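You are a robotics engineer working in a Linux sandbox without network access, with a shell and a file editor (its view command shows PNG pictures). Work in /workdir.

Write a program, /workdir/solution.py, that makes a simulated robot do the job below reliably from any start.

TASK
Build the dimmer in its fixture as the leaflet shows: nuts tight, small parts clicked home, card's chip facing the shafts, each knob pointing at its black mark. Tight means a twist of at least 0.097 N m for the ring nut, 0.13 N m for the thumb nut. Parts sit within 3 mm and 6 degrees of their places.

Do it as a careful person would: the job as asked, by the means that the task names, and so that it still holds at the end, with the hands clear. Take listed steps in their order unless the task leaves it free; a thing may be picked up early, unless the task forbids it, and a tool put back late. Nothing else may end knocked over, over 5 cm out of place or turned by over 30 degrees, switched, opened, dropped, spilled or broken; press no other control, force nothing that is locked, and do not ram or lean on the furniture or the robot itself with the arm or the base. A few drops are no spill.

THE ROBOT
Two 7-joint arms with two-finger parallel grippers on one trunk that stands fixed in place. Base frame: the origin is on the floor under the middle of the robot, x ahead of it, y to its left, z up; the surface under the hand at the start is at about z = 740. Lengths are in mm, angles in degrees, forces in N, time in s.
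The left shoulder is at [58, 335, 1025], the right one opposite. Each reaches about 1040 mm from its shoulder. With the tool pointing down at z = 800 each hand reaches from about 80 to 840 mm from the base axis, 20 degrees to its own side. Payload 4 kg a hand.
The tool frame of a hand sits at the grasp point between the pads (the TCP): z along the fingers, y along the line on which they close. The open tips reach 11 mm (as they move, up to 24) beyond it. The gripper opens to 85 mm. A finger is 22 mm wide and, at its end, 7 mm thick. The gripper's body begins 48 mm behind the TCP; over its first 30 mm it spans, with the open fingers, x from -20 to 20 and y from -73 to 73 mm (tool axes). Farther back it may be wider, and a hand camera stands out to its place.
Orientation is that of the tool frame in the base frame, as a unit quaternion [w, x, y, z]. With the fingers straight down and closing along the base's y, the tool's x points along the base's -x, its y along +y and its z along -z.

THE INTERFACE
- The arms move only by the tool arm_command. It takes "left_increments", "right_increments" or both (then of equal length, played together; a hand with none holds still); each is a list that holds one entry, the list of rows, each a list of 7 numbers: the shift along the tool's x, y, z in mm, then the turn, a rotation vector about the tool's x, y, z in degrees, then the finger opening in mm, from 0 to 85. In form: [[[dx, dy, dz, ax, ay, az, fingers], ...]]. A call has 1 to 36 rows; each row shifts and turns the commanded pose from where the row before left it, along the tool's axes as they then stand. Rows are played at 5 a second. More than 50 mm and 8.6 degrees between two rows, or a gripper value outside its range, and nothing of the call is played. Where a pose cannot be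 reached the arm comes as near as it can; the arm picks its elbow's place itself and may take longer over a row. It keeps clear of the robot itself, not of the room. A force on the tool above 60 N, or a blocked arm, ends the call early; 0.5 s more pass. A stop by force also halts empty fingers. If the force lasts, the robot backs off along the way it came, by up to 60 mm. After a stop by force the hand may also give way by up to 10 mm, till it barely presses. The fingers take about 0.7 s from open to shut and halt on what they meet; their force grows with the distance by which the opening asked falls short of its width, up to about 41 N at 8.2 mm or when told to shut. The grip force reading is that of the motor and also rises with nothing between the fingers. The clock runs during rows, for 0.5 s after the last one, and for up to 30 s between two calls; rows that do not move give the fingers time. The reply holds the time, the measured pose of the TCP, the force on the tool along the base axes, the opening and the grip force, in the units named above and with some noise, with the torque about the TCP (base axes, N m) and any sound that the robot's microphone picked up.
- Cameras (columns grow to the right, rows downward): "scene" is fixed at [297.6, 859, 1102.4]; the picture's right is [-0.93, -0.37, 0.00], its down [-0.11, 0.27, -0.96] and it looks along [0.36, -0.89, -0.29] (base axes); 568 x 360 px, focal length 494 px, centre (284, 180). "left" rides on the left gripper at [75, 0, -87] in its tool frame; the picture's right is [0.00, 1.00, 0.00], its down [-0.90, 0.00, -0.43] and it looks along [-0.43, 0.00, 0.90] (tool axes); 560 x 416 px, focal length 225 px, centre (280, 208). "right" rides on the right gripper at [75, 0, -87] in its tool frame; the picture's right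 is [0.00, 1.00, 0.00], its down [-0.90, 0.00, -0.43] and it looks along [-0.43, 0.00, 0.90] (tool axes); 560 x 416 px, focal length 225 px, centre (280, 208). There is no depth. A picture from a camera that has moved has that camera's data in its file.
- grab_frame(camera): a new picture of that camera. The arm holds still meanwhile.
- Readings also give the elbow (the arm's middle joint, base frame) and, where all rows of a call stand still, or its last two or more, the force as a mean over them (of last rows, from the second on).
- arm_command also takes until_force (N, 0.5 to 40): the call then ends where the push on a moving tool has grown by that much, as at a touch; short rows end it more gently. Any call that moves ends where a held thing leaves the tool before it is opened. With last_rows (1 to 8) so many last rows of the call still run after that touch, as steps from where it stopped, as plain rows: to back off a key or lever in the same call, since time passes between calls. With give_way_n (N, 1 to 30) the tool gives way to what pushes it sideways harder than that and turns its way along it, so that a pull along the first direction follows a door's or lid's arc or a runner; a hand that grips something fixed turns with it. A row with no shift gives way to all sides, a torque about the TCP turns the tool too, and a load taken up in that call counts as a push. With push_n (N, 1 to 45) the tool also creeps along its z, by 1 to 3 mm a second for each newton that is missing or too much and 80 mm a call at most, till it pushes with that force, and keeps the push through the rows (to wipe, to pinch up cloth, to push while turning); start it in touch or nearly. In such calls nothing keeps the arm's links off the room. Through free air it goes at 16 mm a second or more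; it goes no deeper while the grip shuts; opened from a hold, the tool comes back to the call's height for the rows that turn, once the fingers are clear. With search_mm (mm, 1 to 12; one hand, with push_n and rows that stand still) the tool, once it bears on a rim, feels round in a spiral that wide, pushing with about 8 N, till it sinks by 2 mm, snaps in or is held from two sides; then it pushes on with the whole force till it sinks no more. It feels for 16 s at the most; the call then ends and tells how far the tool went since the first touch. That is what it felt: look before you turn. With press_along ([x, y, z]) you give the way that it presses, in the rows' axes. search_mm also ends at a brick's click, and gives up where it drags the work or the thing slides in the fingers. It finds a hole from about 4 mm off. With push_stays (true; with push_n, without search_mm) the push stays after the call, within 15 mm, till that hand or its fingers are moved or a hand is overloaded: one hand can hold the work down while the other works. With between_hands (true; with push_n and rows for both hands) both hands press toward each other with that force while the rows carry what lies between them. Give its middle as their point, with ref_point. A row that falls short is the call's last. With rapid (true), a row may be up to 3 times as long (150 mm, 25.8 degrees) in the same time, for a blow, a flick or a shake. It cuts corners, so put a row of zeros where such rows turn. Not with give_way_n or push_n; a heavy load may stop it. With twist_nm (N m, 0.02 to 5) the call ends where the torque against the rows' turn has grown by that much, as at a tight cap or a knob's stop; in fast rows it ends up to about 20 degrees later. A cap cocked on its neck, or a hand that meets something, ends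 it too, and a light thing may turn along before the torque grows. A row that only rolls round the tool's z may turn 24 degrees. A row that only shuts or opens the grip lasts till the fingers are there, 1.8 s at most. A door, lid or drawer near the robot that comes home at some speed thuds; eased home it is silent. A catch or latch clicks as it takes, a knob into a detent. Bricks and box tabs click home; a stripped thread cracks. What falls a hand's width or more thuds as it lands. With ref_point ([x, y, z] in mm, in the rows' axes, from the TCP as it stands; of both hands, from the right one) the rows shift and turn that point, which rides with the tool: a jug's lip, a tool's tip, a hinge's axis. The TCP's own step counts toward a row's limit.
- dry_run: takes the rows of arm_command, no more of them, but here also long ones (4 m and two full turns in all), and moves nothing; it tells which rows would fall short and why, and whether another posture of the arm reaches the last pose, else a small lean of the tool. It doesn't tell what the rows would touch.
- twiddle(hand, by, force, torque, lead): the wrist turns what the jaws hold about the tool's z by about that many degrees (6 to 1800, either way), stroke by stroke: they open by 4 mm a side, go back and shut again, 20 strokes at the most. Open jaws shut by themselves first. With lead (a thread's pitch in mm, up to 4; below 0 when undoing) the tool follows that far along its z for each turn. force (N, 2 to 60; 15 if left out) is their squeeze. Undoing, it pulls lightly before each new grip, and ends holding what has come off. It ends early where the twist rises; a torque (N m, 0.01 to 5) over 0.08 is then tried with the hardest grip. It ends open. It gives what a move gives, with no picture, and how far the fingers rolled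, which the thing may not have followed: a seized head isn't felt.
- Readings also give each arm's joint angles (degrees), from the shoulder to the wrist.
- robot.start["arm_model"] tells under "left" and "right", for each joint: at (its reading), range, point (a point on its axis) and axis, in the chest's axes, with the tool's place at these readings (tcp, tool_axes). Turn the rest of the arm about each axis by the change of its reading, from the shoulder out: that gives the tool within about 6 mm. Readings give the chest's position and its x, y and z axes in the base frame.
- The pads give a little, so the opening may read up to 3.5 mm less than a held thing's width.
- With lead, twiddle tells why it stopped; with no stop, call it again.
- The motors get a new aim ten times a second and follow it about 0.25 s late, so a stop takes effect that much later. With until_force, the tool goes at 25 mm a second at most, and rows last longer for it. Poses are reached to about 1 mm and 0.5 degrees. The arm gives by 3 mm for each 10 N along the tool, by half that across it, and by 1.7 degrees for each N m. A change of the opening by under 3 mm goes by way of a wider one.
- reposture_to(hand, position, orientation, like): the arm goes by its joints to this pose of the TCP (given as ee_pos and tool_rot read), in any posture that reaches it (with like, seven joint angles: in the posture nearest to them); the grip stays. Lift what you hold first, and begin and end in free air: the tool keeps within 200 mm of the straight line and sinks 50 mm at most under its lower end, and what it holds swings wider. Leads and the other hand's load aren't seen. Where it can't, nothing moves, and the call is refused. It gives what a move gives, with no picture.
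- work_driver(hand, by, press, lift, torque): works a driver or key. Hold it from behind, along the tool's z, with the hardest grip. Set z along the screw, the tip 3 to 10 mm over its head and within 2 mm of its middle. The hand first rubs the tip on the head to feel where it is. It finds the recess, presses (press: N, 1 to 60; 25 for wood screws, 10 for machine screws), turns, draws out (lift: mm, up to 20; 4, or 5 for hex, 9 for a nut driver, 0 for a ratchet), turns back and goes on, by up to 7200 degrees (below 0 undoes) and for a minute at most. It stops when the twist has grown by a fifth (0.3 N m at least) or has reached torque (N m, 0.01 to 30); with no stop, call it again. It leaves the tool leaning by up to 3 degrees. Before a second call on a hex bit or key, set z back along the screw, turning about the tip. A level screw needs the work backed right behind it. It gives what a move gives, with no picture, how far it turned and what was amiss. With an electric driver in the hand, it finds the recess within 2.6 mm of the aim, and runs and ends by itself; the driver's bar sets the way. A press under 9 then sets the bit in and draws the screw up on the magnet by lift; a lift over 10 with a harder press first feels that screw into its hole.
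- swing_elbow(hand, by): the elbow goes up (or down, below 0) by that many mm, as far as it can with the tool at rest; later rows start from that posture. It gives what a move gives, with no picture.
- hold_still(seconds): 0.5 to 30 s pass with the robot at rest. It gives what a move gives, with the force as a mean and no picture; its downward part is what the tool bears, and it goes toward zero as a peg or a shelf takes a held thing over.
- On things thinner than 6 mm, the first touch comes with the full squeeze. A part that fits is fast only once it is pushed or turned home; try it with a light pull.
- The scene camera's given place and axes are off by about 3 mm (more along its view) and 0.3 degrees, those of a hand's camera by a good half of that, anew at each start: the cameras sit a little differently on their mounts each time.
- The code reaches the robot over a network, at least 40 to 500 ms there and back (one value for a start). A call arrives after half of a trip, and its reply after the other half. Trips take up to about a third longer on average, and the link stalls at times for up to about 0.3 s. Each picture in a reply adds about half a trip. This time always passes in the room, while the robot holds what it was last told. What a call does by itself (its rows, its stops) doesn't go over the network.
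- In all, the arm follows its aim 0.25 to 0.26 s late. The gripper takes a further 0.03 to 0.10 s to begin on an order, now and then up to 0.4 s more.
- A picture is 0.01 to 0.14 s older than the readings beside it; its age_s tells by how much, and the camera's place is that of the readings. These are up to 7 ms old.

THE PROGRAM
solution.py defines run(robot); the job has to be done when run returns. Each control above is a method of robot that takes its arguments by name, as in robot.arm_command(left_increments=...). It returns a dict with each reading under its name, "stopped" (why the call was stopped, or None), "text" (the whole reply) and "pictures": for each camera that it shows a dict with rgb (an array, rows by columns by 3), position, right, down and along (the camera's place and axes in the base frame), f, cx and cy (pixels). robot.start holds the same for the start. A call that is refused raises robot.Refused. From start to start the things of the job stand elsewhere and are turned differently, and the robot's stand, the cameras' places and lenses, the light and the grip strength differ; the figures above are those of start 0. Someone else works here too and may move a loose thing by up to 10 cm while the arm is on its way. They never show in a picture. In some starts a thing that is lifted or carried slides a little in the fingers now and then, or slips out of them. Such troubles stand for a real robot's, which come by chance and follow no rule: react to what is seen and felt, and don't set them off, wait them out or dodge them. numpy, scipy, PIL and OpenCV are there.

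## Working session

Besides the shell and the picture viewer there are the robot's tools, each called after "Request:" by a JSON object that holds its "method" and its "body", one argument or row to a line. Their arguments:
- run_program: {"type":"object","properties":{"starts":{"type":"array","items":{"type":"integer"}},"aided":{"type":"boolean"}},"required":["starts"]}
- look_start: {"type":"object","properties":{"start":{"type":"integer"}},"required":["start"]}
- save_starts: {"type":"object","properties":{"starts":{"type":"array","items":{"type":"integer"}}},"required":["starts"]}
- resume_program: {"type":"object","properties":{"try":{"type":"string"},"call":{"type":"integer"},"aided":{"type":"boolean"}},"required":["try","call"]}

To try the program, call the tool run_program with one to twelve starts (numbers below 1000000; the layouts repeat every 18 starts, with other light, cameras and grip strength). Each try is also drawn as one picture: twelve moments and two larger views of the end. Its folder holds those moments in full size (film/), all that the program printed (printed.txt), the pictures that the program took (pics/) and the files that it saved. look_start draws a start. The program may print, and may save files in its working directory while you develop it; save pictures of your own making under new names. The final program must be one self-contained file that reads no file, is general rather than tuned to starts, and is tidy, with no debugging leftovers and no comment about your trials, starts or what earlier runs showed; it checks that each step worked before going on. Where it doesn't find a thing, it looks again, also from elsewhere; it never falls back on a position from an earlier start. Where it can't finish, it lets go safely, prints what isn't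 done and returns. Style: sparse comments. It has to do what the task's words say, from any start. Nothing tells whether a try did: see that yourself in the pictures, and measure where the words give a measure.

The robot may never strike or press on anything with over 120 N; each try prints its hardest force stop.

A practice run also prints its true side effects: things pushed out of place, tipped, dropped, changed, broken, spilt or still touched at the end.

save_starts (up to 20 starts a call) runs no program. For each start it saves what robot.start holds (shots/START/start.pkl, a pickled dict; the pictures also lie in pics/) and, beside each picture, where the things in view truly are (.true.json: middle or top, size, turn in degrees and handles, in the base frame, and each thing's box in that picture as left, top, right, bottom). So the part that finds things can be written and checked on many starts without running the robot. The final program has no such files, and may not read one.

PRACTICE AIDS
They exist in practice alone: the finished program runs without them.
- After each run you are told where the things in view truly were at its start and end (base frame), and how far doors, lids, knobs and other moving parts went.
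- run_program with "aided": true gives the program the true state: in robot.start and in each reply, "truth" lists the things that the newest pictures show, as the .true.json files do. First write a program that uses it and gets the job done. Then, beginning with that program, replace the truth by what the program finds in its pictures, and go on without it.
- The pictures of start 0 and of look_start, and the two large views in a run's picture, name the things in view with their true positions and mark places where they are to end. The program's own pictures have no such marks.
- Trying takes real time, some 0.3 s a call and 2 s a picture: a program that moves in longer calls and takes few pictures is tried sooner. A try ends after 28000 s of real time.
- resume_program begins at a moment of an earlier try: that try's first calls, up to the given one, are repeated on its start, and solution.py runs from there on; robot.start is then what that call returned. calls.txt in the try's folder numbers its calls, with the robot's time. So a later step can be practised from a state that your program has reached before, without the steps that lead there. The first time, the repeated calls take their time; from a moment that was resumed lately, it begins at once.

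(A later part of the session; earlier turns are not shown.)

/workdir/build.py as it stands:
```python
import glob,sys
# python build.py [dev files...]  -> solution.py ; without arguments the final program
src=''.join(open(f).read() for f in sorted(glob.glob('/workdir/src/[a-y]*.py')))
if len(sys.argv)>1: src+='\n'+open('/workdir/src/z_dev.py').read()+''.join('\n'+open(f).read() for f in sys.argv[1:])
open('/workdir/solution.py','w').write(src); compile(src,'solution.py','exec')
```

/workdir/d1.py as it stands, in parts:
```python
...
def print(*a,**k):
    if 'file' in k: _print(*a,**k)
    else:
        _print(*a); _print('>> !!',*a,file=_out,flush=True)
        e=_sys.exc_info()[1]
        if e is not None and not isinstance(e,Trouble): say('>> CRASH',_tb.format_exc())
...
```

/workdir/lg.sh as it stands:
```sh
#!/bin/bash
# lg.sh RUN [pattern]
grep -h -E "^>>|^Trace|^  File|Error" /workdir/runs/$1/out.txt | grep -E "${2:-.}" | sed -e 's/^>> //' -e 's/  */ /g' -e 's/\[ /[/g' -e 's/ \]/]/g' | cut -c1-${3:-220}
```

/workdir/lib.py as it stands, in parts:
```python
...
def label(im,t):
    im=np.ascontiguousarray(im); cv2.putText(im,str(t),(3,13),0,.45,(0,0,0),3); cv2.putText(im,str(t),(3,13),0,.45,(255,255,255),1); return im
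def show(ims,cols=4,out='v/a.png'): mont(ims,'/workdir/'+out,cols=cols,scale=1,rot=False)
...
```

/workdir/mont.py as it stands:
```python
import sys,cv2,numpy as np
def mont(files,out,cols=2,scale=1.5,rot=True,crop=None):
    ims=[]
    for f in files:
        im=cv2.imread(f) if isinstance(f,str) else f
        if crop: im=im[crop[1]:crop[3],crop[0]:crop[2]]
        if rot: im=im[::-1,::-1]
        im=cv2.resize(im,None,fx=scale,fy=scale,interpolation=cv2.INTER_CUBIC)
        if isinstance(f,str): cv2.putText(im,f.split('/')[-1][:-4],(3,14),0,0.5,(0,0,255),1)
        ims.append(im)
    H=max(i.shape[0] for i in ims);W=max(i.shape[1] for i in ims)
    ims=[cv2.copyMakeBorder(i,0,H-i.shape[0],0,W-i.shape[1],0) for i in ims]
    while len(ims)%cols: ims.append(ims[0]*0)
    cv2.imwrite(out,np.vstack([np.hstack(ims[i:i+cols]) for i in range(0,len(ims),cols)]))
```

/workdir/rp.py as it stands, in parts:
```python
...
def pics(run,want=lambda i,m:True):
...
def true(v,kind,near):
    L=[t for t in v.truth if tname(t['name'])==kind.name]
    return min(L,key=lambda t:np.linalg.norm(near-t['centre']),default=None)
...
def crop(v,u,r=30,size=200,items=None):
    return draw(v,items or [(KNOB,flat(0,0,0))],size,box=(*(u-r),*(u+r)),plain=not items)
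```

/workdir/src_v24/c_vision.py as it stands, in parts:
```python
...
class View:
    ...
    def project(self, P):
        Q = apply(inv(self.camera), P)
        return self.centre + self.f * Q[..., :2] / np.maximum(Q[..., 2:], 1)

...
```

```bash
cd /workdir && cat d1.py m25.py; ./lg.sh 025_start8 . 200 | head -60
```

```text
import traceback as _tb, sys as _sys
_STARTS=[[526.8,242.2,1015.7],[432.0,157.5,1065.4],[521.7,151.5,1026.2],[489.4,236.3,1033.3],[504.6,201.8,1012.1],[508.2,192.6,1049.0],[425.1,632.6,1044.0],[474.8,264.2,1067.3],[478.9,256.8,1081.9],[429.9,162.4,1075.6],[442.1,126.4,1050.9],[489.4,236.1,1051.0],[470.6,271.4,1080.8],[486.9,241.4,1034.9],[466.1,279.4,1067.6],[516.3,169.4,1030.0],[515.1,173.5,993.0],[498.4,216.3,1058.8]]
MODES={}
_mode={}
_truth=[None]
_seen={}
def _tname(n): return n.replace(' lamp','').replace('blue relay','relay').replace('dimmer ','').replace('red driver ','').replace('ceramic ','')
def _cmp(kind,T):
    c=apply(T,(kind.shape.bounds[0]+kind.shape.bounds[1])/2)
    L=[t for t in _truth[0] or [] if _tname(t['name'])==kind.name]
    if not L: return ''
    t=min(L,key=lambda t:np.linalg.norm(c-t['centre']))
    y=wrap(t['yaw']+(-135 if kind.shape is KNOB else 90)-heading(T[:3,0]))
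    return f" TRUE d={np.round(t['centre']-c,1)} yaw={y if kind.period or kind.shape is KNOB else 0:.0f} tilt={t.get('tilt')}"
def _wrap(cls,name,after=None,before=None):
    f=getattr(cls,name)
    def g(*a,**k):
        t0=_tm.process_time(); b=before(*a,**k) if before else None
        r=f(*a,**k)
        if after: after(r,b,_tm.process_time()-t0,*a,**k)
        return r
    setattr(cls,name,g)
def _look2(self):
    r=self.robot.grab_frame(camera=self.name); _truth[0]=r.get('truth'); _seen.update({_tname(t['name']):[u for u in _truth[0] if u['name']==t['name']] for t in _truth[0] or []}); picture=r['pictures'][self.name]
    self.eye.mounts = self.eye.mounts[-14:] + [inv(self.now) @ camera_pose(picture)]
    v=View(self.eye, picture, self.width); self.last=v
    _pk.dump(('meta',dict(arm=self.name,errors=self.eye.errors,mount=self.eye.mount,width=self.width,fixture=self.fixture,now=self.now,load=self.load and (self.load.kind.name,self.load.pose),
        built=[(t.kind.name,t.pose) for t in _job[0].built],loose=[(t.kind.name,t.pose,t.score) for t in _job[0].loose],caller=[f.name for f in _tb.extract_stack() if f.name not in ('g','_look2','<listcomp>','<genexpr>')][-3:]),None),self.robot.file); self.robot.file.flush()
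    return v
Arm.look=_look2
_job=[None]
def _th(t): return (t.kind.name,*map(int,t.at[:2]),int(t.score*100))+((f'fall{t.fall}',) if t.fall else ())+(('askew',) if t.askew else ())
def _pl(p): return f'cost={p.cost:.1f}'+(f' {p.arm.name} w={p.grip.width:.1f} lean={between(p.grip.tool[:3,2],-Z):.0f}'+' MAKESHIFT'*p.grip.makeshift if p.arm else ' NONE')+(' then '+_pl(p.then) if p.then else '')
_wrap(Job,'calibrate',lambda r,b,dt,j,a,T: say('>> cal',a.name,r,six(a.fixture),a.eye.errors))
_wrap(Job,'survey',lambda r,b,dt,j,w: say('>> survey',w.name,f'{dt:.0f}s',[_th(t) for t in j.loose]))
_wrap(Job,'fallen',lambda r,b,dt,j,k,v,n: say('>> fallen',k.name,f'{dt:.0f}s',[str(_th(t))+_cmp(k,t.pose) for t in r]))
_wrap(Job,'look_closely',lambda r,b,dt,j,a,t: say('>> hover',a.name,t.kind.name,f'{dt:.1f}s',None if r is None else f'{six(inv(t.pose)@r.pose)[[0,1,2,5]]} s={r.score:.2f} fall={r.fall}'+_cmp(t.kind,r.pose)))
_wrap(Job,'plan_stop',lambda r,b,dt,j,t,g: say('>> STOP plan',f'{dt:.0f}s',_pl(r),r.arm and six(r.goal)))
_wrap(Job,'approach',before=lambda j,p,t: say('>> plan',_th(t),_pl(p)))
_wrap(Job,'grasp',lambda r,b,dt,j,a,t,g,*w: say('>> grasp',a.name,t.kind.name,t.at,f'w={a.width} g={a.reply[a.name+"_grasp_force"]} yaw={a.split(t.pose@g.tool)[1]:.0f} stretch={a.stretch(t.pose@g.tool):.0f}'))
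_wrap(Job,'see_load',lambda r,b,dt,j,a: say('>> inhand',a.load.pose[:3,3]-b[:3,3],rotvec(a.load.pose@inv(b)),'sup %.2f %d'%support(a.load.kind.shape,a.last.tool@a.load.pose,[a.last]),_cmp(a.load.kind,a.last.tool@a.load.pose)),lambda j,a:a.load.pose.copy())
_wrap(Job,'insert',lambda r,b,dt,j,a,s,T: say('>> insert',s.name,j.heard(*CLICKS),(a.now@a.load.pose)[:3,3]-T[:3,3],f"{a.reply['t']-b:.0f}s"),lambda j,a,*x:a.reply['t'])
_wrap(Job,'press_home',lambda r,b,dt,j,s: say('>> press_home',s.name,r))
_wrap(Job,'shows_part',lambda r,b,dt,j: say('>> shows',r,_cmp(j.built[-1].kind,j.arms[0].fixture@j.built[-1].pose)))
_wrap(Job,'screw_down',lambda r,b,dt,j,s: say('>> screwed',s.name,j.rolled))
_wrap(Job,'hand_over',before=lambda j,p: say('>> HANDOVER',six(p.goal)))
_wrap(Job,'put_down',before=lambda j,a,T,*f: say('>> put_down',a.name,a.load.kind.name,six(T)))
_wrap(Job,'check_pointer',lambda r,b,dt,j,s: say('>> aimed',_cmp(s.kind,j.frame@j.built[-1].pose)))
_wrap(Job,'do',before=lambda j,s: say('>> ====',s.name,'t=',max(a.reply['t'] for a in j.arms),'call',j.robot.n,_tm.strftime('%H:%M:%S'),f'cpu={_tm.process_time():.0f}'))
_rng=np.random.default_rng(5)
def _drop(r,b,dt,j,a,t,g):
    d=_mode.get('drop',{})
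    key=[k for k in d if k in t.kind.name]
    if key:
        tilt,high=d.pop(key[0]); say('>> DROP',t.kind.name,tilt,high)
        tip=apply(a.aim,Z*20); ax=a.aim[:3,1]*np.sign(cross(a.aim[:3,1],-Z)@unit(tip-a.shoulder))
        T=pose(tip+Z*high,rot(ax*tilt))@pose(-tip)@a.aim
        a.go(shifted(a.aim,Z*high),T,speed=15,rest=2); a.grip(a.width+14); a.go(shifted(a.aim,Z*40),rest=3); a.go(pose(a.aim[:3,3],rot(-ax*tilt)@a.aim[:3,:3]),fingers=0,rest=4); j.check_grip(a)
_wrap(Job,'take',_drop)
def _fall(j,a,s,seat):
    L=_mode.get('fall',{}).get(s.name)
    if L:
        dx,dy,yaw,low=L.pop(0); say('>> FALL',s.name,dx,dy,yaw,low)
        tool=shifted(turned(seat,[yaw])[0],(dx,dy,0))@inv(a.load.pose); j.travel(a,tool)
        if low: a.go(shifted(a.aim,-Z*low),speed=5,until_force=4)
        a.grip(a.width+14); a.grip(0); j.check_grip(a); raise Trouble('dev: fell')
_wrap(Job,'insert',before=_fall)
def _slip(j,a,s,seat):
    how=_mode.get('slip',{}).pop(s.name,None)
    if not how: return
    tool=seat@inv(a.load.pose); o=j.other(a)
    if apart(o.now,j.station(o,*PARK))>40: j.travel_alone(o,j.station(o,*PARK))
    if how=='hover':
        j.travel(a,tool); a.go(a.eased(shifted(tool,Z*(s.rim+9+_rng.uniform(0,12)))),speed=5); a.grip(a.width+8)
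    else:
        way=j.route(a,tool); rows=a.rows(way,speed=21); lift=np.array([T[2,3]-a.aim[2,3]+12 for T in a.path(way,21)[1:]])
        k=int(np.argmax(lift>min(58,lift.max()-3)))
        if how=='over': k=int(_rng.integers(min(k+2,len(rows)-1),len(rows)))
        rows=[list(r) for r in rows[:k+3]]
        for r in rows[k:]: r[6]=a.width+8
        a.play(rows)
    a.grip(0); say('>> SLIP',s.name,how,(a.at-j.middle).round(),a.width); j.check_grip(a); raise Trouble('dev: fell')
_wrap(Job,'insert',before=_slip)
_wrap(Job,'large_part',lambda r,b,dt,j,k,v,w: w and say('>> large',k.name,f'{dt:.0f}s',[f'{six(t.pose)} s={t.score:.2f}'+_cmp(k,t.pose) for t in r]))
def _tip(j,thing):
    here,spots,best=j.obstacles(thing),list(j.free_spots(Thing(thing.kind,thing.ground@thing.kind.rests[1],fall=1)))[:32],Plan()
    end=pose(R=rot(Y*(80 if thing.rest[2,2]<.9 else 75)))@(thing.kind.rests[1+thing.kind.falls.index(SIDE)] if thing.fall else thing.rest); end=shifted(end,Z*(7-apply(end,thing.kind.shape.skin)[:,2].min()))
    for T in [thing.pose] if thing.fall else turned(thing.pose,range(0,360,thing.kind.period or 45)):
        plan=choose(j.arms,corner_grips(thing) if thing.lies or not thing.fall else on_floor(thing,grips(AXIS,17.4,3,1,(0,180),45)),T,[s@end for s in spots],here,here)
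        if plan.cost<best.cost: best,thing.pose=plan,T
    say('>> DEV tip',_th(thing),_pl(best))
    seen=j.approach(best,thing)
    if seen is None: return
    if not seen.fall: seen.pose=flat(*seen.at,heading(thing.pose[:3,0]))
    j.take(best.arm,seen,best.grip); j.put_down(best.arm,best.goal); return 1
def _invert(j,kind,goals):
    key=[k for k in _mode.get('invert',[]) if k in kind.name]
    if not key: return
    _mode['invert'].remove(key[0]); n=0; at=None
    try:
        for _ in range(6):
            if not j.candidates(kind): j.survey(kind)
            thing=min(j.candidates(kind),key=lambda t:apart(t.pose,goals[0] if at is None else at))
            if thing.inverted or n==(1 if 'side' in _mode and key[0] in _mode['side'] else 2): break
            if kind.shape is KNOB and not thing.fall: thing.pose=flat(*thing.at,0); _a=j.approach; j.approach=lambda p,t:(j.travel(p.arm,p.arm.eased(shifted(t.pose@p.grip.tool,Z*45)),45),j.look_closely(p.arm,t))[1]
            if _tip(j,thing): n+=1; at=j.loose[-1].pose
            j.__dict__.pop('approach',None)
    except Exception: say('>> DEV failed',_tb.format_exc()[-300:]); j.__dict__.pop('approach',None)
    j.back_off(); j.lying=[]; say('>> DEV done')
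    if at is not None: _near[0]=at
_near=[None]
_cand=Job.candidates
def _cand2(j,kind):
    c=_cand(j,kind)
    return ([t for t in c if apart(t.pose,_near[0])<40] or c) if _near[0] is not None else c
Job.candidates=_cand2
_wrap(Job,'fetch',lambda *a:_near.__setitem__(0,None),_invert)
_wrap(Job,'plan_tipping',lambda r,b,dt,j,t: say('>> TIP plan',f'{dt:.0f}s',_pl(r),r.arm and six(r.goal)))
_wrap(Arm,'go_home',lambda r,b,dt,a: say('>> HOME',a.name,a.joints))
_init=Job.__init__
def _init2(s,r): _init(s,r); _job[0]=s
Job.__init__=_init2
_print=print
def print(*a,**k):
    if 'file' in k: _print(*a,**k)
    else:
        _print(*a); _print('>> !!',*a,file=_out,flush=True)
        e=_sys.exc_info()[1]
        if e is not None and not isinstance(e,Trouble): say('>> CRASH',_tb.format_exc())
_run=run
def run(robot):
    global _rng
    n=int(np.argmin(np.linalg.norm(np.array(_STARTS)-robot.start['left_ee_pos'],axis=1))); _mode.update(MODES.get(n,{})); _rng=np.random.default_rng(n+_mode.get('seed',0)); say('>> layout',n,_mode)
    if 'skip' in _mode: STEPS[:]=[s for s in STEPS if not any(w in s.name for w in _mode['skip'])]
    if 'loose' in _mode: Job.screw_down=lambda j,s:None
    if 'misaim' in _mode:
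        def wrong(r,b,dt,j,a,t,g):
            if t.kind.shape is KNOB: a.load.pose=a.load.pose@flat(0,0,0,-_mode['misaim'].pop())
        _wrap(Job,'take',wrong)
    if 'drop' in _mode or 'invert' in _mode or 'fall' in _mode or 'slip' in _mode:
        def persist(j,name,action,*args):
            for attempt in range(5):
                j.wary=attempt>0
                try:
                    if attempt: j.back_off()
                    return action(*args)
                except (Trouble,j.robot.Refused) as trouble: say('>> !!',name,trouble)
                except Exception: say('>> CRASH',_tb.format_exc())
            say('>> !! SKIPPED',name,[(t['centre'],t.get('tilt')) for t in _seen.get(args[0].kind.name,[])])
            if args[0].kind.large: raise Trouble('large')
            j.back_off()
            if j.placed: j.placed=False
            else: STEPS.remove(args[0])
        Job.persist=persist
    try: _run(Recorder(robot))
    except Exception: say('>> CRASH',_tb.format_exc())
    say('>> END',_tm.strftime('%H:%M:%S'),f'cpu={_tm.process_time():.0f}')
_wrap(Job,'look_at_seat',lambda r,b,dt,j,s: say('>> AT SEAT',s.name,j.placed,_cmp(s.kind,j.seats(s)[0])))
_N=['cover','nut','lens','knob']
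def _c(relay,card,fuse,seed=0): return {'skip':_N,'seed':seed,'slip':{'relay':relay,'card':card,'fuse':fuse}}
def _h(c,side): 
    o=[x for x in CHANNELS if x!=c]
    return {'skip':['relay','card','fuse',side+' thumb']+[x+' channel' for x in o]+[x+' knob' for x in o]+[x+' lens' for x in o[1:]],'slip':{n:'hover' for n in ('left thumb nut','right thumb nut',f'ring nut of the {c} channel',c+' lens',o[0]+' lens',c+' knob')}}
MODES={0:_c('ramp','ramp','ramp'),1:_c('over','ramp','ramp'),2:_c('ramp','hover','ramp'),3:_c('over','hover','over'),4:_c('hover','ramp','hover'),5:_c('hover','ramp','over'),6:_c('ramp','over','hover'),7:_c('hover','ramp','ramp'),8:_c('over','over','ramp'),9:_h('red','left'),11:_h('yellow','right'),12:_h('blue','left')}
layout 8 {'skip': ['cover', 'nut', 'lens', 'knob'], 'seed': 0, 'slip': {'relay': 'over', 'card': 'over', 'fuse': 'ramp'}}
cal left True [639.4 40.65 739.98 0.14 0.06 -0.11] [0.79 1.14 0.76 -0.2 0.03 0.01 0.33]
cal right True [640.21 41.28 739.95 0.13 0.02 -0.11] [0.1 -0.47 -0.66 -0.24 0.08 0.19 0.36]
==== board t= 51.7 call 18 13:12:27 cpu=2
survey board 2s [('tray', 640, -228, 83), ('cover', 795, 49, 67), ('board', 821, 297, 78), ('ring nut', 653, 254, 100), ('red knob', 723, 274, 98), ('yellow lens', 563, 2, 97), ('blue knob', 743, 363,
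plan ('board', 821, 297, 78) cost=5.1 left w=16.5 lean=10
hover left board 0.2s [0.13 0.11 -0. -0.25] s=0.66 fall=0 TRUE d=[0.3 -0.5 -0.5] yaw=0 tilt=0
grasp left board [821.73 297.54 739.97] w=16.8 g=33.8 yaw=215 stretch=716
inhand [-0.29 0.05 0.31] [0.04 -0.05 -0.24] sup 0.67 156 TRUE d=[0.8 -0.9 -0.1] yaw=-0 tilt=0
insert board False [0.99 -0.18 0.03] 19s
==== relay t= 113.8 call 42 13:13:06 cpu=4
plan ('relay', 489, 38, 94) cost=1.0 left w=19.0 lean=0
hover left relay 0.2s [-0.83 -1.96 -0. 0.18] s=0.95 fall=0 TRUE d=[0.4 -0.5 0.] yaw=179 tilt=0
grasp left relay [487.57 36.53 739.97] w=19.4 g=33.4 yaw=158 stretch=522
SLIP relay over [13. 39. 117.] 0.0
!! relay the relay slipped in the fingers or out of them
==== relay t= 140.0 call 54 13:13:17 cpu=5
AT SEAT relay False TRUE d=[-23.2 0.1 -2.6] yaw=-171 tilt=90
fallen relay 26s ["('relay', 638, 81, 124, 'fall1') TRUE d=[0.9 0.6 -0.1] yaw=-105 tilt=90"]
survey relay 28s [('tray', 640, -228, 82), ('cover', 795, 49, 66), ('ring nut', 653, 254, 100), ('red knob', 723, 274, 96), ('blue knob', 743, 363, 95), ('thumb nut', 547, 310, 95), ('thumb nut', 542,
STOP plan 3s cost=6.9 left w=19.9 lean=90 MAKESHIFT [510.8 60.97 750.47 0. 90. 0.]
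plan ('relay', 638, 81, 124, 'fall1') cost=6.9 left w=19.9 lean=90 MAKESHIFT
fallen relay 22s ["('relay', 637, 82, 132, 'fall1') TRUE d=[1.1 -0.2 -0.1] yaw=-70 tilt=90"]
hover left relay 22.4s [0. -0.81 0.13 -0.] s=1.32 fall=1 TRUE d=[1.1 -0.2 -0.1] yaw=-70 tilt=90
STOP plan 3s cost=6.6 left w=19.9 lean=90 MAKESHIFT [510.8 60.97 750.47 0. 90. 0.]
plan ('relay', 637, 82, 132, 'fall1') cost=6.6 left w=19.9 lean=90 MAKESHIFT
grasp left relay [637.79 82.61 769.08] w=18.4 g=33.3 yaw=264 stretch=624
put_down left relay [510.8 60.97 750.47 0. 90. 0.]
plan ('relay', 510, 60, 100, 'fall1') cost=0.8 left w=19.0 lean=90 then cost=0.8 right w=19.0 lean=0
fallen relay 20s ["('relay', 523, 105, 139, 'fall1') TRUE d=[0.3 -0.7 -0.5] yaw=168 tilt=90"]
hover left relay 20.6s [0. 44.23 12.82 0.] s=1.40 fall=1 TRUE d=[0.3 -0.7 -0.5] yaw=168 tilt=90
plan ('relay', 523, 105, 139, 'fall1') cost=0.8 left w=19.0 lean=90 then cost=0.8 right w=19.0 lean=0
fallen relay 19s ["('relay', 523, 105, 149, 'fall1') TRUE d=[0.3 -0.6 -0.5] yaw=-135 tilt=90"]
hover left relay 19.5s [0. -0.06 0.08 0.] s=1.50 fall=1 TRUE d=[0.3 -0.6 -0.5] yaw=-135 tilt=90
grasp left relay [523.59 105.1 747.47] w=18.9 g=33.8 yaw=110 stretch=515
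HANDOVER [529.8 40.97 845.17 35.18 35.18 -84.92]
grasp right relay [529.74 41.87 845.38] w=19.0 g=33.7 yaw=270 stretch=491
put_down right relay [519.8 60.97 739.97 0. 0. 0.]
plan ('relay', 519, 60, 100) cost=0.8 left w=19.0 lean=0
fallen relay 23s ["('relay', 517, 61, 98) TRUE d=[1. -0.4 0.] yaw=0 tilt=0"]
hover left relay 23.1s [-1.83 0.42 -0. -1.08] s=0.99 fall=0 TRUE d=[1. -0.4 0.] yaw=0 tilt=0
grasp left relay [517.98 61.38 739.97] w=18.9 g=33.7 yaw=179 stretch=534
inhand [0. 0. 0.] [0. 0. 0.] sup 0.55 24 TRUE d=[2. -0.4 0.7] yaw=0 tilt=0
inhand [0. 0. 0.] [0. 0. 0.] sup 0.59 24 TRUE d=[1.2 -0.6 0.7] yaw=0 tilt=1
inhand [0. 0. 0.] [0. 0. 0.] sup 0.64 24 TRUE d=[1.7 0.1 0.6] yaw=0 tilt=0
!! relay the relay did not go into its place
put_down left relay [519.8 60.97 739.97 0. 0. 0.]
==== relay t= 612.1 call 176 13:23:24 cpu=125
survey relay 2s [('tray', 640, -228, 83), ('cover', 795, 49, 66), ('ring nut', 653, 254, 100), ('relay', 520, 61, 99), ('red knob', 723, 274, 97), ('blue knob', 743, 363, 95), ('thumb nut', 547, 310, 
plan ('relay', 520, 61, 99) cost=0.8 left w=19.0 lean=0
fallen relay 23s ["('relay', 520, 61, 99) TRUE d=[0.6 -1.1 0.] yaw=1 tilt=0"]
hover left relay 23.7s [-0.25 -0.3 0. -1.17] s=1.00 fall=0 TRUE d=[0.6 -1.1 0.] yaw=1 tilt=0
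grasp left relay [520.44 61.1 739.97] w=19.0 g=34.0 yaw=179 stretch=536
inhand [0. 0. 0.] [0. 0. 0.] sup 0.64 24 TRUE d=[1.1 0.1 1.] yaw=1 tilt=1
inhand [0. 0. 0.] [0. 0. 0.] sup 0.63 24 TRUE d=[1.1 0.3 0.8] yaw=-0 tilt=1
inhand [0. 0. 0.] [0. 0. 0.] sup 0.60 24 TRUE d=[1.1 0.6 0.8] yaw=-0 tilt=1
!! relay the relay did not go into its place
put_down left relay [499.8 -139.03 739.97 0. 0. 45.]
==== relay t= 823.4 call 235 13:25:39 cpu=152
survey relay 2s [('tray', 640, -228, 80), ('cover', 795, 49, 66), ('ring nut', 652, 255, 100), ('red knob', 723, 275, 97), ('blue knob', 742, 363, 96), ('thumb nut', 547, 310, 95), ('thumb nut', 541, 
```

```bash
cd /workdir && cat rp.py lib.py lost.py; ls -la runs/025_start8 runs/025_start3 runs/025_start5 runs/025_start12 | grep -E "calls|:"
```

```text
from lib import *
KN={k.name:k for k in (fixture_kind,tray_kind,cover_kind,board_kind,card_kind,fuse_kind,*SMALL)}
def tname(n): return n.replace(' lamp','').replace('blue relay','relay').replace('dimmer ','').replace('red driver ','').replace('ceramic ','')
def calls(run):
    f=open(f'/workdir/runs/{run}/calls.pkl','rb')
    while 1:
        try: yield pickle.load(f)
        except (EOFError,pickle.UnpicklingError): return
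def pics(run,want=lambda i,m:True):
    i=-1; n=-1
    for name,kw,r in calls(run):
        if name=='meta':
            if want(i,kw):
                p=dict(last['pictures'][kw['arm']]); p['rgb']=cv2.imdecode(p['rgb'],1)[...,::-1]
                e=Eye.__new__(Eye); e.mounts=[kw['mount']]; e.errors=kw['errors']
                v=View(e,p,kw['width']); v.i=i; v.n=n; v.meta=kw; v.truth=last.get('truth') or []; v.F=kw['fixture']; v.caller=kw['caller']; v.run=run
                if v.F is not None:
                    v.built=[Thing(KN[k],v.F@T) for k,T in kw['built']]; v.loose=[Thing(KN[k],T,s) for k,T,s in kw['loose']]
                    v.large=v.built+[t for t in v.loose if t.kind.shape.radius>50]
                v.load=kw['load'] and Thing(KN[kw['load'][0]],v.tool@kw['load'][1])
                yield v
        else:
            n+=1
            if name=='grab_frame': i+=1; last=r
def true(v,kind,near):
    L=[t for t in v.truth if tname(t['name'])==kind.name]
    return min(L,key=lambda t:np.linalg.norm(near-t['centre']),default=None)
PAL=np.array([(255,0,255),(255,255,255),(0,0,0),(90,90,90),(0,0,255),(0,128,255),(0,255,255),(0,200,0),(255,0,0),(200,150,100)],np.uint8)
def labs(v,u,r=30,size=200):
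    x,y=np.maximum(np.asarray(u).astype(int)-r,0); return cv2.resize(PAL[v.labels[y:y+2*r,x:x+2*r]],(size,size),interpolation=0)
def crop(v,u,r=30,size=200,items=None):
    return draw(v,items or [(KNOB,flat(0,0,0))],size,box=(*(u-r),*(u+r)),plain=not items)
"""dev: loads src into one namespace + drawing"""
import glob,pickle,os,sys,time
for _f in sorted(glob.glob('/workdir/src/[a-y]*.py')): exec(compile(open(_f).read(),_f,'exec'))
from mont import mont
np.set_printoptions(precision=2,suppress=True,linewidth=160)
def draw(view,items,size=420,pad=12,box=None,others=(),plain=False):
    V=[view.visible(s,T,others) for s,T in items]
    u=np.vstack([v[1] for v in V]); n=np.vstack([v[2] for v in V])
    if box is None:
        uu=u if len(u) else np.vstack([view.project(apply(T,s.points)) for s,T in items])
        lo=uu.min(0)-pad; hi=uu.max(0)+pad
    else: lo,hi=np.array(box[:2],float),np.array(box[2:],float)
    s=size/max(hi-lo); W,H=((hi-lo)*s).astype(int)
    im=cv2.warpAffine(np.ascontiguousarray(view.rgb[...,::-1]),np.array([[s,0,-lo[0]*s],[0,s,-lo[1]*s]]),(int(W),int(H)),flags=cv2.INTER_CUBIC)
    if not plain:
      for a,b in zip((u-lo)*s,n[:,::-1]*(1,-1)): cv2.line(im,tuple(((a-1.5*b)*8).astype(int)),tuple(((a+1.5*b)*8).astype(int)),(255,0,255),1,cv2.LINE_AA,3)
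    return im
def label(im,t):
    im=np.ascontiguousarray(im); cv2.putText(im,str(t),(3,13),0,.45,(0,0,0),3); cv2.putText(im,str(t),(3,13),0,.45,(255,255,255),1); return im
def show(ims,cols=4,out='v/a.png'): mont(ims,'/workdir/'+out,cols=cols,scale=1,rot=False)
def six(T): return np.concatenate([T[:3,3],rotvec(T)])
from rp import *
import re
def cases(run):
    """yields (name, lost place, views, truth)"""
    L=open(f'/workdir/runs/{run}/out.txt').read().split('\n'); out=[]; cur=None
    for l in L:
        if l.startswith('>> LOST'):
            m=re.match(r'>> LOST (.*) \[(.*)\]',l); cur=[m[1],np.array(m[2].split(),float),[],None]; out.append(cur)
        elif l.startswith('>> ===='): cur=None
        elif cur and l.startswith('>> TRUTH'): cur[3]=(eval(l[9:]) or [None])[0]
        elif cur and ' pic' in l: cur[2].append(int(re.search(r'pic(\d+)',l)[1]))
    want={i for c in out for i in c[2]}
    V={v.i:v for v in pics(run,lambda i,m:i in want)}
    for c in out: yield c[0],c[1],[V[i] for i in c[2]],c[3]
RUNS=[f'024_start{k}' for k in (0,1,2,3,4,5,6,7,8,9,11,12)]
if __name__=='__main__':
    ims=[];ims2=[]
    for run in RUNS:
        for name,p,V,t in cases(run):
            print(run,name,p.round(),len(V),t['centre'],t['yaw'],t['tilt'],t['foot_top_z'],V[0].F[:2,3].round())
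            c=np.array(t['centre'])
            (ims if name=='fuse' else ims2).extend(label(crop(v,v.project(c),36,190),f'{run[9:]} {v.i}') for v in (V[0],V[-3],V[-2],V[-1]))
    show(ims,8); show(ims2,8,'v/b.png')
runs/025_start12:
drwxr-xr-x   4 agent agent     4096 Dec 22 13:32 .
drwxr-xr-x 121 agent agent     4096 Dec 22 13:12 ..
-rw-r--r--   1 agent agent 85001638 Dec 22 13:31 calls.pkl
-rw-r--r--   1 agent agent    16240 Jan  1  1970 calls.txt
drwxr-xr-x   2 agent agent     4096 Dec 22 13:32 film
-rw-r--r--   1 agent agent    57411 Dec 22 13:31 out.txt
drwxr-xr-x   2 agent agent    20480 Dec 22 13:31 pics
-rw-r--r--   1 agent agent        0 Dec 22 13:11 printed.txt
-rw-r--r--   1 agent agent   114243 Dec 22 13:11 solution.py
runs/025_start3:
drwxr-xr-x   4 agent agent     4096 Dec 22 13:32 .
drwxr-xr-x 121 agent agent     4096 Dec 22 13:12 ..
-rw-r--r--   1 agent agent 52969377 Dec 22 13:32 calls.pkl
-rw-r--r--   1 agent agent    10517 Jan  1  1970 calls.txt
drwxr-xr-x   2 agent agent     4096 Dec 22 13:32 film
-rw-r--r--   1 agent agent    36665 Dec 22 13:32 out.txt
drwxr-xr-x   2 agent agent    16384 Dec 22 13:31 pics
-rw-r--r--   1 agent agent        0 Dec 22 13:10 printed.txt
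-rw-r--r--   1 agent agent   114243 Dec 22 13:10 solution.py
runs/025_start5:
drwxr-xr-x   4 agent agent     4096 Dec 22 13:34 .
drwxr-xr-x 121 agent agent     4096 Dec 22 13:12 ..
-rw-r--r--   1 agent agent 57614706 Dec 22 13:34 calls.pkl
-rw-r--r--   1 agent agent    10755 Jan  1  1970 calls.txt
drwxr-xr-x   2 agent agent     4096 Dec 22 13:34 film
-rw-r--r--   1 agent agent    38636 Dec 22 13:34 out.txt
drwxr-xr-x   2 agent agent    20480 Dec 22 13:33 pics
-rw-r--r--   1 agent agent        0 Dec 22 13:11 printed.txt
-rw-r--r--   1 agent agent   114243 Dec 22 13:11 solution.py
runs/025_start8:
drwxr-xr-x   4 agent agent     4096 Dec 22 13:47 .
drwxr-xr-x 121 agent agent     4096 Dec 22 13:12 ..
-rw-r--r--   1 agent agent 77312069 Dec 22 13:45 calls.pkl
-rw-r--r--   1 agent agent    19887 Jan  1  1970 calls.txt
drwxr-xr-x   2 agent agent     4096 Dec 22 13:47 film
-rw-r--r--   1 agent agent    76377 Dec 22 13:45 out.txt
drwxr-xr-x   2 agent agent    20480 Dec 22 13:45 pics
-rw-r--r--   1 agent agent        0 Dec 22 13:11 printed.txt
-rw-r--r--   1 agent agent   114243 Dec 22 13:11 solution.py
```

```bash
cd /workdir && grep -n "" runs/025_start8/out.txt | sed -n '/grasp left relay \[637/,+14p' | cut -c1-200; grep -n -B8 "grasp left relay \[637" runs/025_start8/out.txt | cut -c1-200
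cat > t80.py <<'E'
from rp import *
ims=[]
for v in pics('025_start8',lambda i,m: 14<i<50):
    t=true(v,board_kind,np.array([640,40,770])); r=true(v,relay_kind,np.array([640,40,770]))
    print(v.i,v.n,v.caller,t and (t['centre'],t['yaw'],t['tilt']),r and (r['centre'],r['tilt']))
    if v.caller[-1]=='look_round' and len(ims)<9: ims.append(label(crop(v,v.project(np.array([638,82,770.])),70,330),v.i))
show(ims,3)
E
python t80.py
```

```text
113:>> grasp left relay [637.79  82.61 769.08] w=18.4 g=33.3 yaw=264 stretch=624
114:   #87 arm l3 t=281.6 [627.2, 83.1, 804.4] F[0.8, -1.5, -1.7] w18.4 g34.1
115:>> put_down left relay [510.8   60.97 750.47   0.    90.     0.  ]
116:   #88 arm l34 t=289.4 [524.0, 56.0, 812.8] F[5.1, -0.5, 9.0] w18.4 g33.3
117:   #89 arm l4 until_force=4 t=290.7 [523.5, 55.9, 813.1] F[-1.0, 0.1, 0.7] w18.4 g33.8 STOP row 2: force [line]
118:   #90 arm l2 t=292.2 [523.6, 55.9, 813.0] F[0.2, -0.8, 0.2] w23.2 g0.1
119:   #91 arm l8 t=294.7 [523.2, 55.7, 856.5] F[0.5, 0.3, -0.7] w23.2 g0.1
120:>> plan ('relay', 510, 60, 100, 'fall1') cost=0.8 left w=19.0 lean=90 then cost=0.8 right w=19.0 lean=0
121:   #92 arm l19 t=299.7 [509.9, 59.7, 819.6] F[0.3, -0.1, 0.7] w43.2 g0.2
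122:   #93 gra camera=left pic30
123:   #94 arm l9 t=303.4 [507.1, 106.9, 833.2] F[-0.8, 0.2, 0.0] w84.7 g0.0
124:   #95 gra camera=left pic31
125:   #96 arm l15 t=308.0 [527.7, 119.8, 828.6] F[0.1, 0.2, -0.3] w84.7 g0.0
126:   #97 gra camera=left pic32
127:   #98 arm l24 t=314.3 [510.2, 78.3, 830.7] F[0.2, -0.5, 0.2] w84.7 g0.0
105->> hover left relay 22.4s [ 0.   -0.81  0.13 -0.  ] s=1.32 fall=1 TRUE d=[ 1.1 -0.2 -0.1] yaw=-70 tilt=90
106->> STOP plan 3s cost=6.6 left w=19.9 lean=90 MAKESHIFT [510.8   60.97 750.47   0.    90.     0.  ]
107->> plan ('relay', 637, 82, 132, 'fall1') cost=6.6 left w=19.9 lean=90 MAKESHIFT
108-   #82 arm l10 t=271.8 [626.8, 84.3, 837.8] F[-0.7, 0.2, -0.1] w44.1 g0.1
109-   #83 arm l10 until_force=6 t=274.7 [627.8, 85.7, 803.9] F[-0.1, -0.5, 0.3] w28.9 g0.1
110-   #84 arm l6 until_force=5 t=276.8 [628.5, 84.4, 793.3] F[-0.8, -0.4, 2.8] w28.9 g0.2
111-   #85 arm l4 until_force=5 t=278.5 [628.6, 84.4, 793.3] F[0.1, -0.2, 2.6] w28.9 g0.0
112-   #86 arm l2 t=280.1 [628.8, 84.1, 793.8] F[1.2, 1.0, 2.3] w18.4 g33.3
113:>> grasp left relay [637.79  82.61 769.08] w=18.4 g=33.3 yaw=264 stretch=624
15 44 ['fetch', 'approach', 'look_closely'] ([640.0, 41.0, 784.0], -90.0, 0) ([488.0, 36.0, 749.0], 0)
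16 56 ['do', 'look_at_seat', 'look_round'] ([640.0, 40.0, 784.0], -90.0, 0) ([630.0, 81.0, 769.0], 90)
17 58 ['do', 'look_at_seat', 'look_round'] ([640.0, 40.0, 784.0], -90.0, 0) ([630.0, 81.0, 769.0], 90)
18 60 ['do', 'look_at_seat', 'look_round'] ([640.0, 40.0, 784.0], -90.0, 0) ([630.0, 81.0, 769.0], 90)
19 62 ['fetch', 'survey', 'look_round'] ([640.0, 40.0, 784.0], -90.0, 0) ([630.0, 81.0, 769.0], 90)
20 64 ['fetch', 'survey', 'look_round'] ([640.0, 40.0, 784.0], -90.0, 0) ([630.0, 81.0, 769.0], 90)
21 66 ['fetch', 'survey', 'look_round'] ([640.0, 40.0, 784.0], -90.0, 0) ([630.0, 81.0, 769.0], 90)
22 68 ['do', 'fetch', 'survey'] ([640.0, 40.0, 784.0], -90.0, 0) ([630.0, 81.0, 769.0], 90)
23 69 ['do', 'fetch', 'survey'] ([640.0, 40.0, 784.0], -90.0, 0) ([630.0, 81.0, 769.0], 90)
24 71 ['do', 'fetch', 'survey'] ([640.0, 40.0, 784.0], -90.0, 0) ([630.0, 81.0, 769.0], 90)
25 72 ['do', 'fetch', 'survey'] ([640.0, 40.0, 784.0], -90.0, 0) ([630.0, 81.0, 769.0], 90)
26 75 ['fetch', 'approach', 'look_closely'] ([640.0, 40.0, 784.0], -90.0, 0) ([630.0, 81.0, 769.0], 90)
27 77 ['approach', 'look_closely', 'look_round'] ([640.0, 40.0, 784.0], -90.0, 0) ([630.0, 81.0, 769.0], 90)
28 79 ['approach', 'look_closely', 'look_round'] ([640.0, 40.0, 784.0], -90.0, 0) ([630.0, 81.0, 769.0], 90)
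29 81 ['approach', 'look_closely', 'look_round'] ([640.0, 40.0, 784.0], -90.0, 0) ([630.0, 81.0, 769.0], 90)
30 93 ['fetch', 'approach', 'look_closely'] ([494.0, 65.0, 764.0], 141.0, 0) ([527.0, 96.0, 747.0], 90)
31 95 ['approach', 'look_closely', 'look_round'] ([494.0, 65.0, 764.0], 141.0, 0) ([527.0, 96.0, 747.0], 90)
32 97 ['approach', 'look_closely', 'look_round'] ([494.0, 65.0, 764.0], 141.0, 0) ([527.0, 96.0, 747.0], 90)
33 99 ['approach', 'look_closely', 'look_round'] ([494.0, 65.0, 764.0], 141.0, 0) ([527.0, 96.0, 747.0], 90)
34 101 ['fetch', 'approach', 'look_closely'] ([494.0, 65.0, 764.0], 141.0, 0) ([527.0, 96.0, 747.0], 90)
35 103 ['approach', 'look_closely', 'look_round'] ([494.0, 65.0, 764.0], 141.0, 0) ([527.0, 96.0, 747.0], 90)
36 105 ['approach', 'look_closely', 'look_round'] ([494.0, 65.0, 764.0], 141.0, 0) ([527.0, 96.0, 747.0], 90)
37 107 ['approach', 'look_closely', 'look_round'] ([494.0, 65.0, 764.0], 141.0, 0) ([527.0, 96.0, 747.0], 90)
38 133 ['fetch', 'approach', 'look_closely'] ([482.0, 42.0, 764.0], 134.0, 0) ([519.0, 61.0, 749.0], 0)
39 135 ['approach', 'look_closely', 'look_round'] ([482.0, 42.0, 764.0], 134.0, 0) ([519.0, 61.0, 749.0], 0)
40 137 ['approach', 'look_closely', 'look_round'] ([482.0, 42.0, 764.0], 134.0, 0) ([519.0, 61.0, 749.0], 0)
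41 139 ['approach', 'look_closely', 'look_round'] ([482.0, 42.0, 764.0], 134.0, 0) ([519.0, 61.0, 749.0], 0)
42 148 ['place', 'insert', 'see_load'] ([481.0, 41.0, 764.0], 133.0, 0) ([655.0, 81.0, 785.0], 0)
43 155 ['place', 'insert', 'see_load'] ([481.0, 41.0, 764.0], 133.0, 0) ([654.0, 80.0, 786.0], 1)
44 163 ['place', 'insert', 'see_load'] ([481.0, 41.0, 764.0], 133.0, 0) ([654.0, 82.0, 786.0], 0)
45 178 ['fetch', 'survey', 'look_round'] ([481.0, 41.0, 764.0], 133.0, 0) ([521.0, 60.0, 749.0], 0)
46 180 ['fetch', 'survey', 'look_round'] ([481.0, 41.0, 764.0], 133.0, 0) ([521.0, 60.0, 749.0], 0)
47 182 ['fetch', 'survey', 'look_round'] ([481.0, 41.0, 764.0], 133.0, 0) ([521.0, 60.0, 749.0], 0)
48 184 ['do', 'fetch', 'survey'] ([481.0, 41.0, 764.0], 133.0, 0) ([521.0, 60.0, 749.0], 0)
49 185 ['do', 'fetch', 'survey'] ([481.0, 41.0, 764.0], 133.0, 0) ([521.0, 60.0, 749.0], 0)
```

View /workdir/v/a.png

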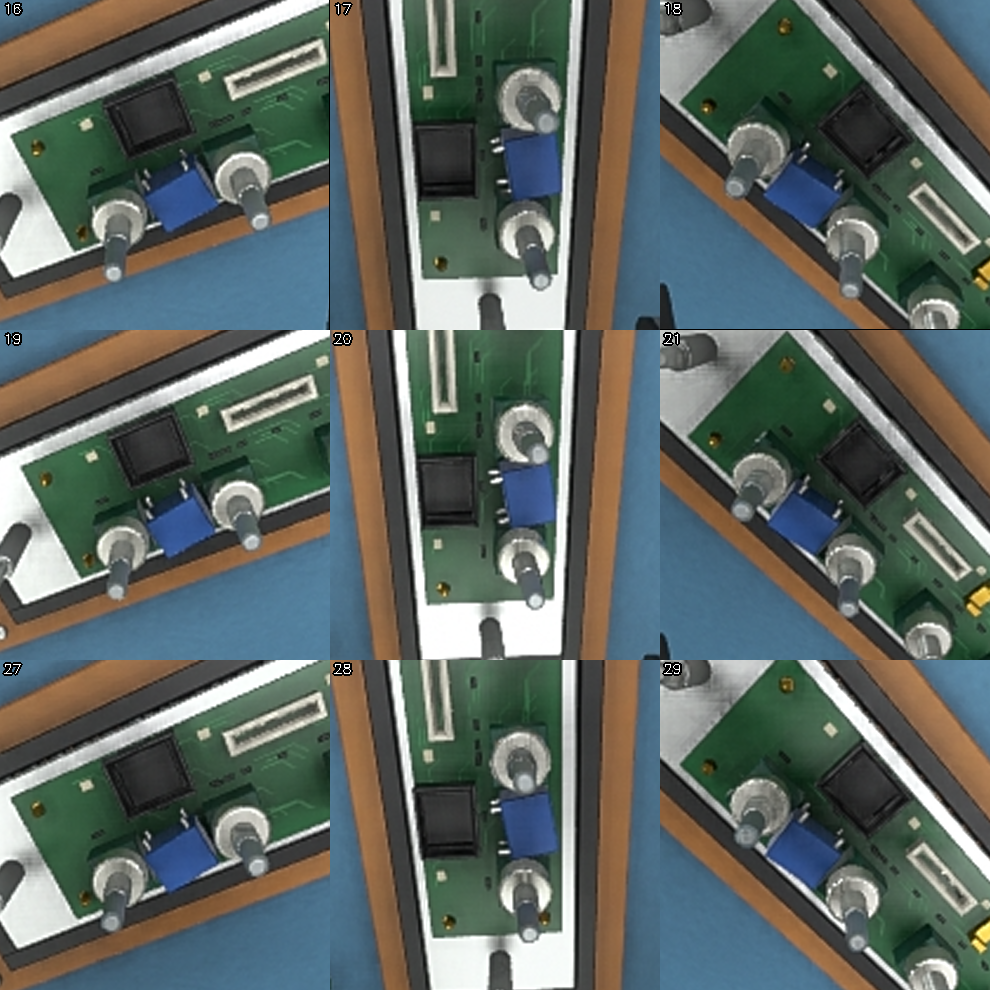

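```bash
cd /workdir && ./lg.sh 025_start3 . 160 | sed -n '/==== fuse/,$p' | head -24; ./lg.sh 025_start5 . 160 | sed -n '/==== fuse/,$p' | head -14
cat > t81.py <<'E'
from rp import *
ims=[]; keep={}
for run in ('025_start3','025_start5'):
    n=0; V=[]
    for v in pics(run,lambda i,m: i>25):
        t=true(v,fuse_kind,np.array([640,40,770]))
        if t and abs(t['centre'][1]-v.F[1,3]+118)<15 and t['centre'][2]<765:
            V.append(v)
            if v.caller[-1]=='look_round' and n<4:
                n+=1; print(run,v.i,t['centre'],t['yaw'],t['tilt'],v.F[:3,3]); ims.append(label(crop(v,v.project(np.array(t['centre'])),40,260),v.i))
    print([v.i for v in V])
show(ims,4)
E
python t81.py
```

```text
==== fuse t= 816.1 call 272 13:25:54 cpu=212
plan ('fuse', 765, -324, 100) cost=11.6 right w=32.0 lean=5
hover right fuse 0.1s [-0.44 -0.36 -0. -0.08] s=1.00 fall=0 TRUE d=[-1.2 0.3 -0.1] yaw=-0 tilt=9
grasp right fuse [765.25 -325.28 755.12] w=31.7 g=23.4 yaw=180 stretch=679
SLIP fuse over [12. -73. 105.] 0.2
!! fuse the fuse slipped in the fingers or out of them
==== fuse t= 839.6 call 284 13:26:03 cpu=212
AT SEAT fuse False TRUE d=[11.2 -274.6 -14.7] yaw=-0 tilt=9
fallen fuse 7s ["('fuse', 939, -147, 35) TRUE d=[-190.8 20.6 -15.] yaw=-19 tilt=30"]
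fallen fuse 8s []
fallen fuse 10s []
!! fuse no fuse was found
==== fuse t= 911.1 call 308 13:27:06 cpu=241
survey fuse 2s [('tray', 740, -279, 82), ('cover', 899, -94, 80), ('ring nut', 682, 231, 100), ('ring nut', 726, 282, 100), ('thumb nut', 628, 227, 95), ('thumb
plan ('fuse', 765, -324, 100) cost=11.6 right w=32.0 lean=5
fallen fuse 5s ["('fuse', 782, -238, 32) TRUE d=[-33.9 111.4 11.] yaw=-178 tilt=30"]
hover right fuse 5.4s None
fallen fuse 6s []
fallen fuse 7s []
fallen fuse 8s []
!! fuse no fuse was found
==== fuse t= 1048.5 call 354 13:28:33 cpu=275
survey fuse 2s [('tray', 741, -280, 80), ('cover', 899, -94, 79), ('ring nut', 682, 231, 100), ('ring nut', 725, 282, 100), ('thumb nut', 628, 227, 95), ('thumb
plan ('fuse', 765, -324, 100) cost=11.6 right w=32.0 lean=5
==== fuse t= 840.0 call 261 13:27:03 cpu=249
plan ('fuse', 713, -325, 100) cost=9.7 right w=32.0 lean=0
hover right fuse 0.1s [-0.22 0.28 0. -0.2] s=1.00 fall=0 TRUE d=[1.6 -0.2 -0.2] yaw=0 tilt=9
grasp right fuse [713.38 -324.79 755.17] w=31.9 g=37.8 yaw=180 stretch=656
SLIP fuse over [12. -73. 106.] 0.0
!! fuse the fuse slipped in the fingers or out of them
==== fuse t= 861.8 call 272 13:27:10 cpu=250
AT SEAT fuse False TRUE d=[12.9 -274.1 -14.] yaw=-0 tilt=9
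fallen fuse 8s []
fallen fuse 9s []
fallen fuse 12s []
!! fuse no fuse was found
==== fuse t= 936.6 call 296 13:28:09 cpu=283
survey fuse 2s [('tray', 689, -279, 79), ('cover', 825, 18, 68), ('red lens', 609, -47, 99), ('red knob', 723, 231, 96), ('thumb nut', 559, 257, 95), ('thumb nu
025_start3 74 [749.0, -127.0, 757.0] -88.0 30 [741.02 -10.1  739.41]
025_start3 75 [749.0, -127.0, 757.0] -88.0 30 [741.02 -10.1  739.41]
025_start3 76 [749.0, -127.0, 757.0] -88.0 30 [741.02 -10.1  739.41]
025_start3 89 [749.0, -127.0, 757.0] -88.0 30 [741.02 -10.1  739.41]
[74, 75, 76, 77, 78, 79, 80, 81, 82, 83, 84, 85, 86, 87, 88, 89, 90, 91, 92, 93, 94, 95, 96, 97, 98, 99, 100, 101, 102, 103, 104, 105, 106, 107, 108, 109, 110, 111, 112, 113, 114, 115, 116, 117, 118, 119, 120, 121, 122, 123, 124, 125, 126, 127, 128, 129, 130, 131, 132, 133, 134, 135, 136, 137, 138, 139, 140, 141, 142, 143, 144, 145, 146, 147, 148, 149, 150, 151, 152, 153, 154, 155, 156, 157, 158, 159, 160, 161, 162, 163, 164, 165, 166]
025_start5 78 [704.0, -129.0, 756.0] -89.0 16 [689.27  -9.94 740.27]
025_start5 79 [704.0, -129.0, 756.0] -89.0 16 [689.27  -9.94 740.27]
025_start5 80 [704.0, -129.0, 756.0] -89.0 16 [689.27  -9.94 740.27]
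025_start5 93 [704.0, -129.0, 756.0] -89.0 16 [689.27  -9.94 740.27]
[78, 79, 80, 81, 82, 83, 84, 85, 86, 87, 88, 89, 90, 91, 92, 93, 94, 95, 96, 97, 98, 99, 100, 101, 102, 103, 104, 105, 106, 107, 108, 109, 110, 111, 112, 113, 114, 115, 116, 117, 118, 119, 120, 121, 122, 123, 124, 125, 126, 127, 128, 129, 130, 131, 132, 133, 134, 135, 136, 137, 138, 139, 140, 141, 142, 143, 144, 145, 146, 147, 148, 149, 150, 151, 152, 153, 154, 155, 156, 157, 158, 159, 160, 161, 162, 163, 164, 165, 166, 167, 168, 169, 170, 171, 172, 173, 174, 175, 176, 177, 178, 179, 180, 181]
```

View /workdir/v/a.png

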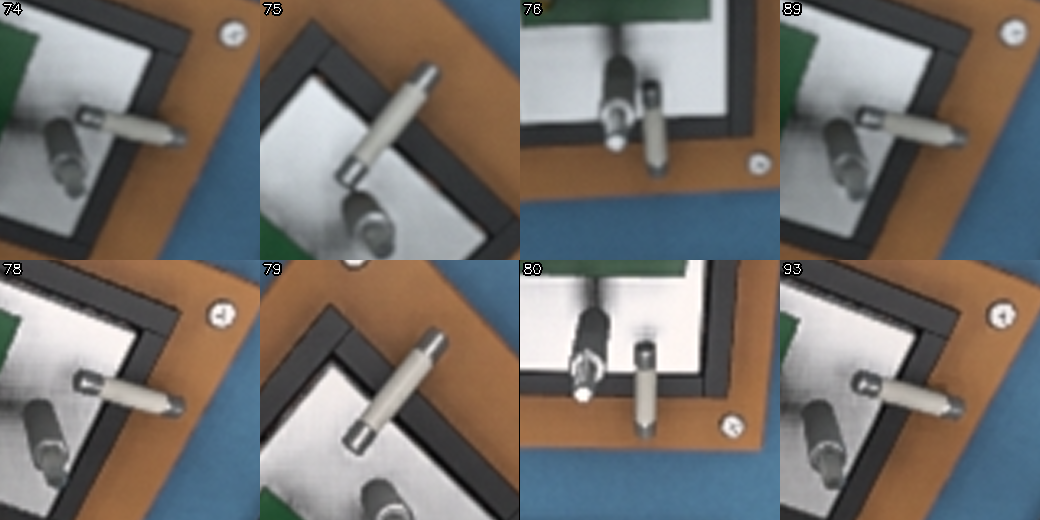

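```bash
cd /workdir && python build.py && python lint.py | tail -8; grep -c "_pk\|out.txt" solution.py
```

```text
unused local p in lambda
unused local middle in find_fallen
unused local near in find_fallen
undefined self in top
unused local arm in assembly
unused local slotted in set_aside
unused globals {'MARK', 'run', 'DOME'}
attrs on own objects not defined set()
0
```

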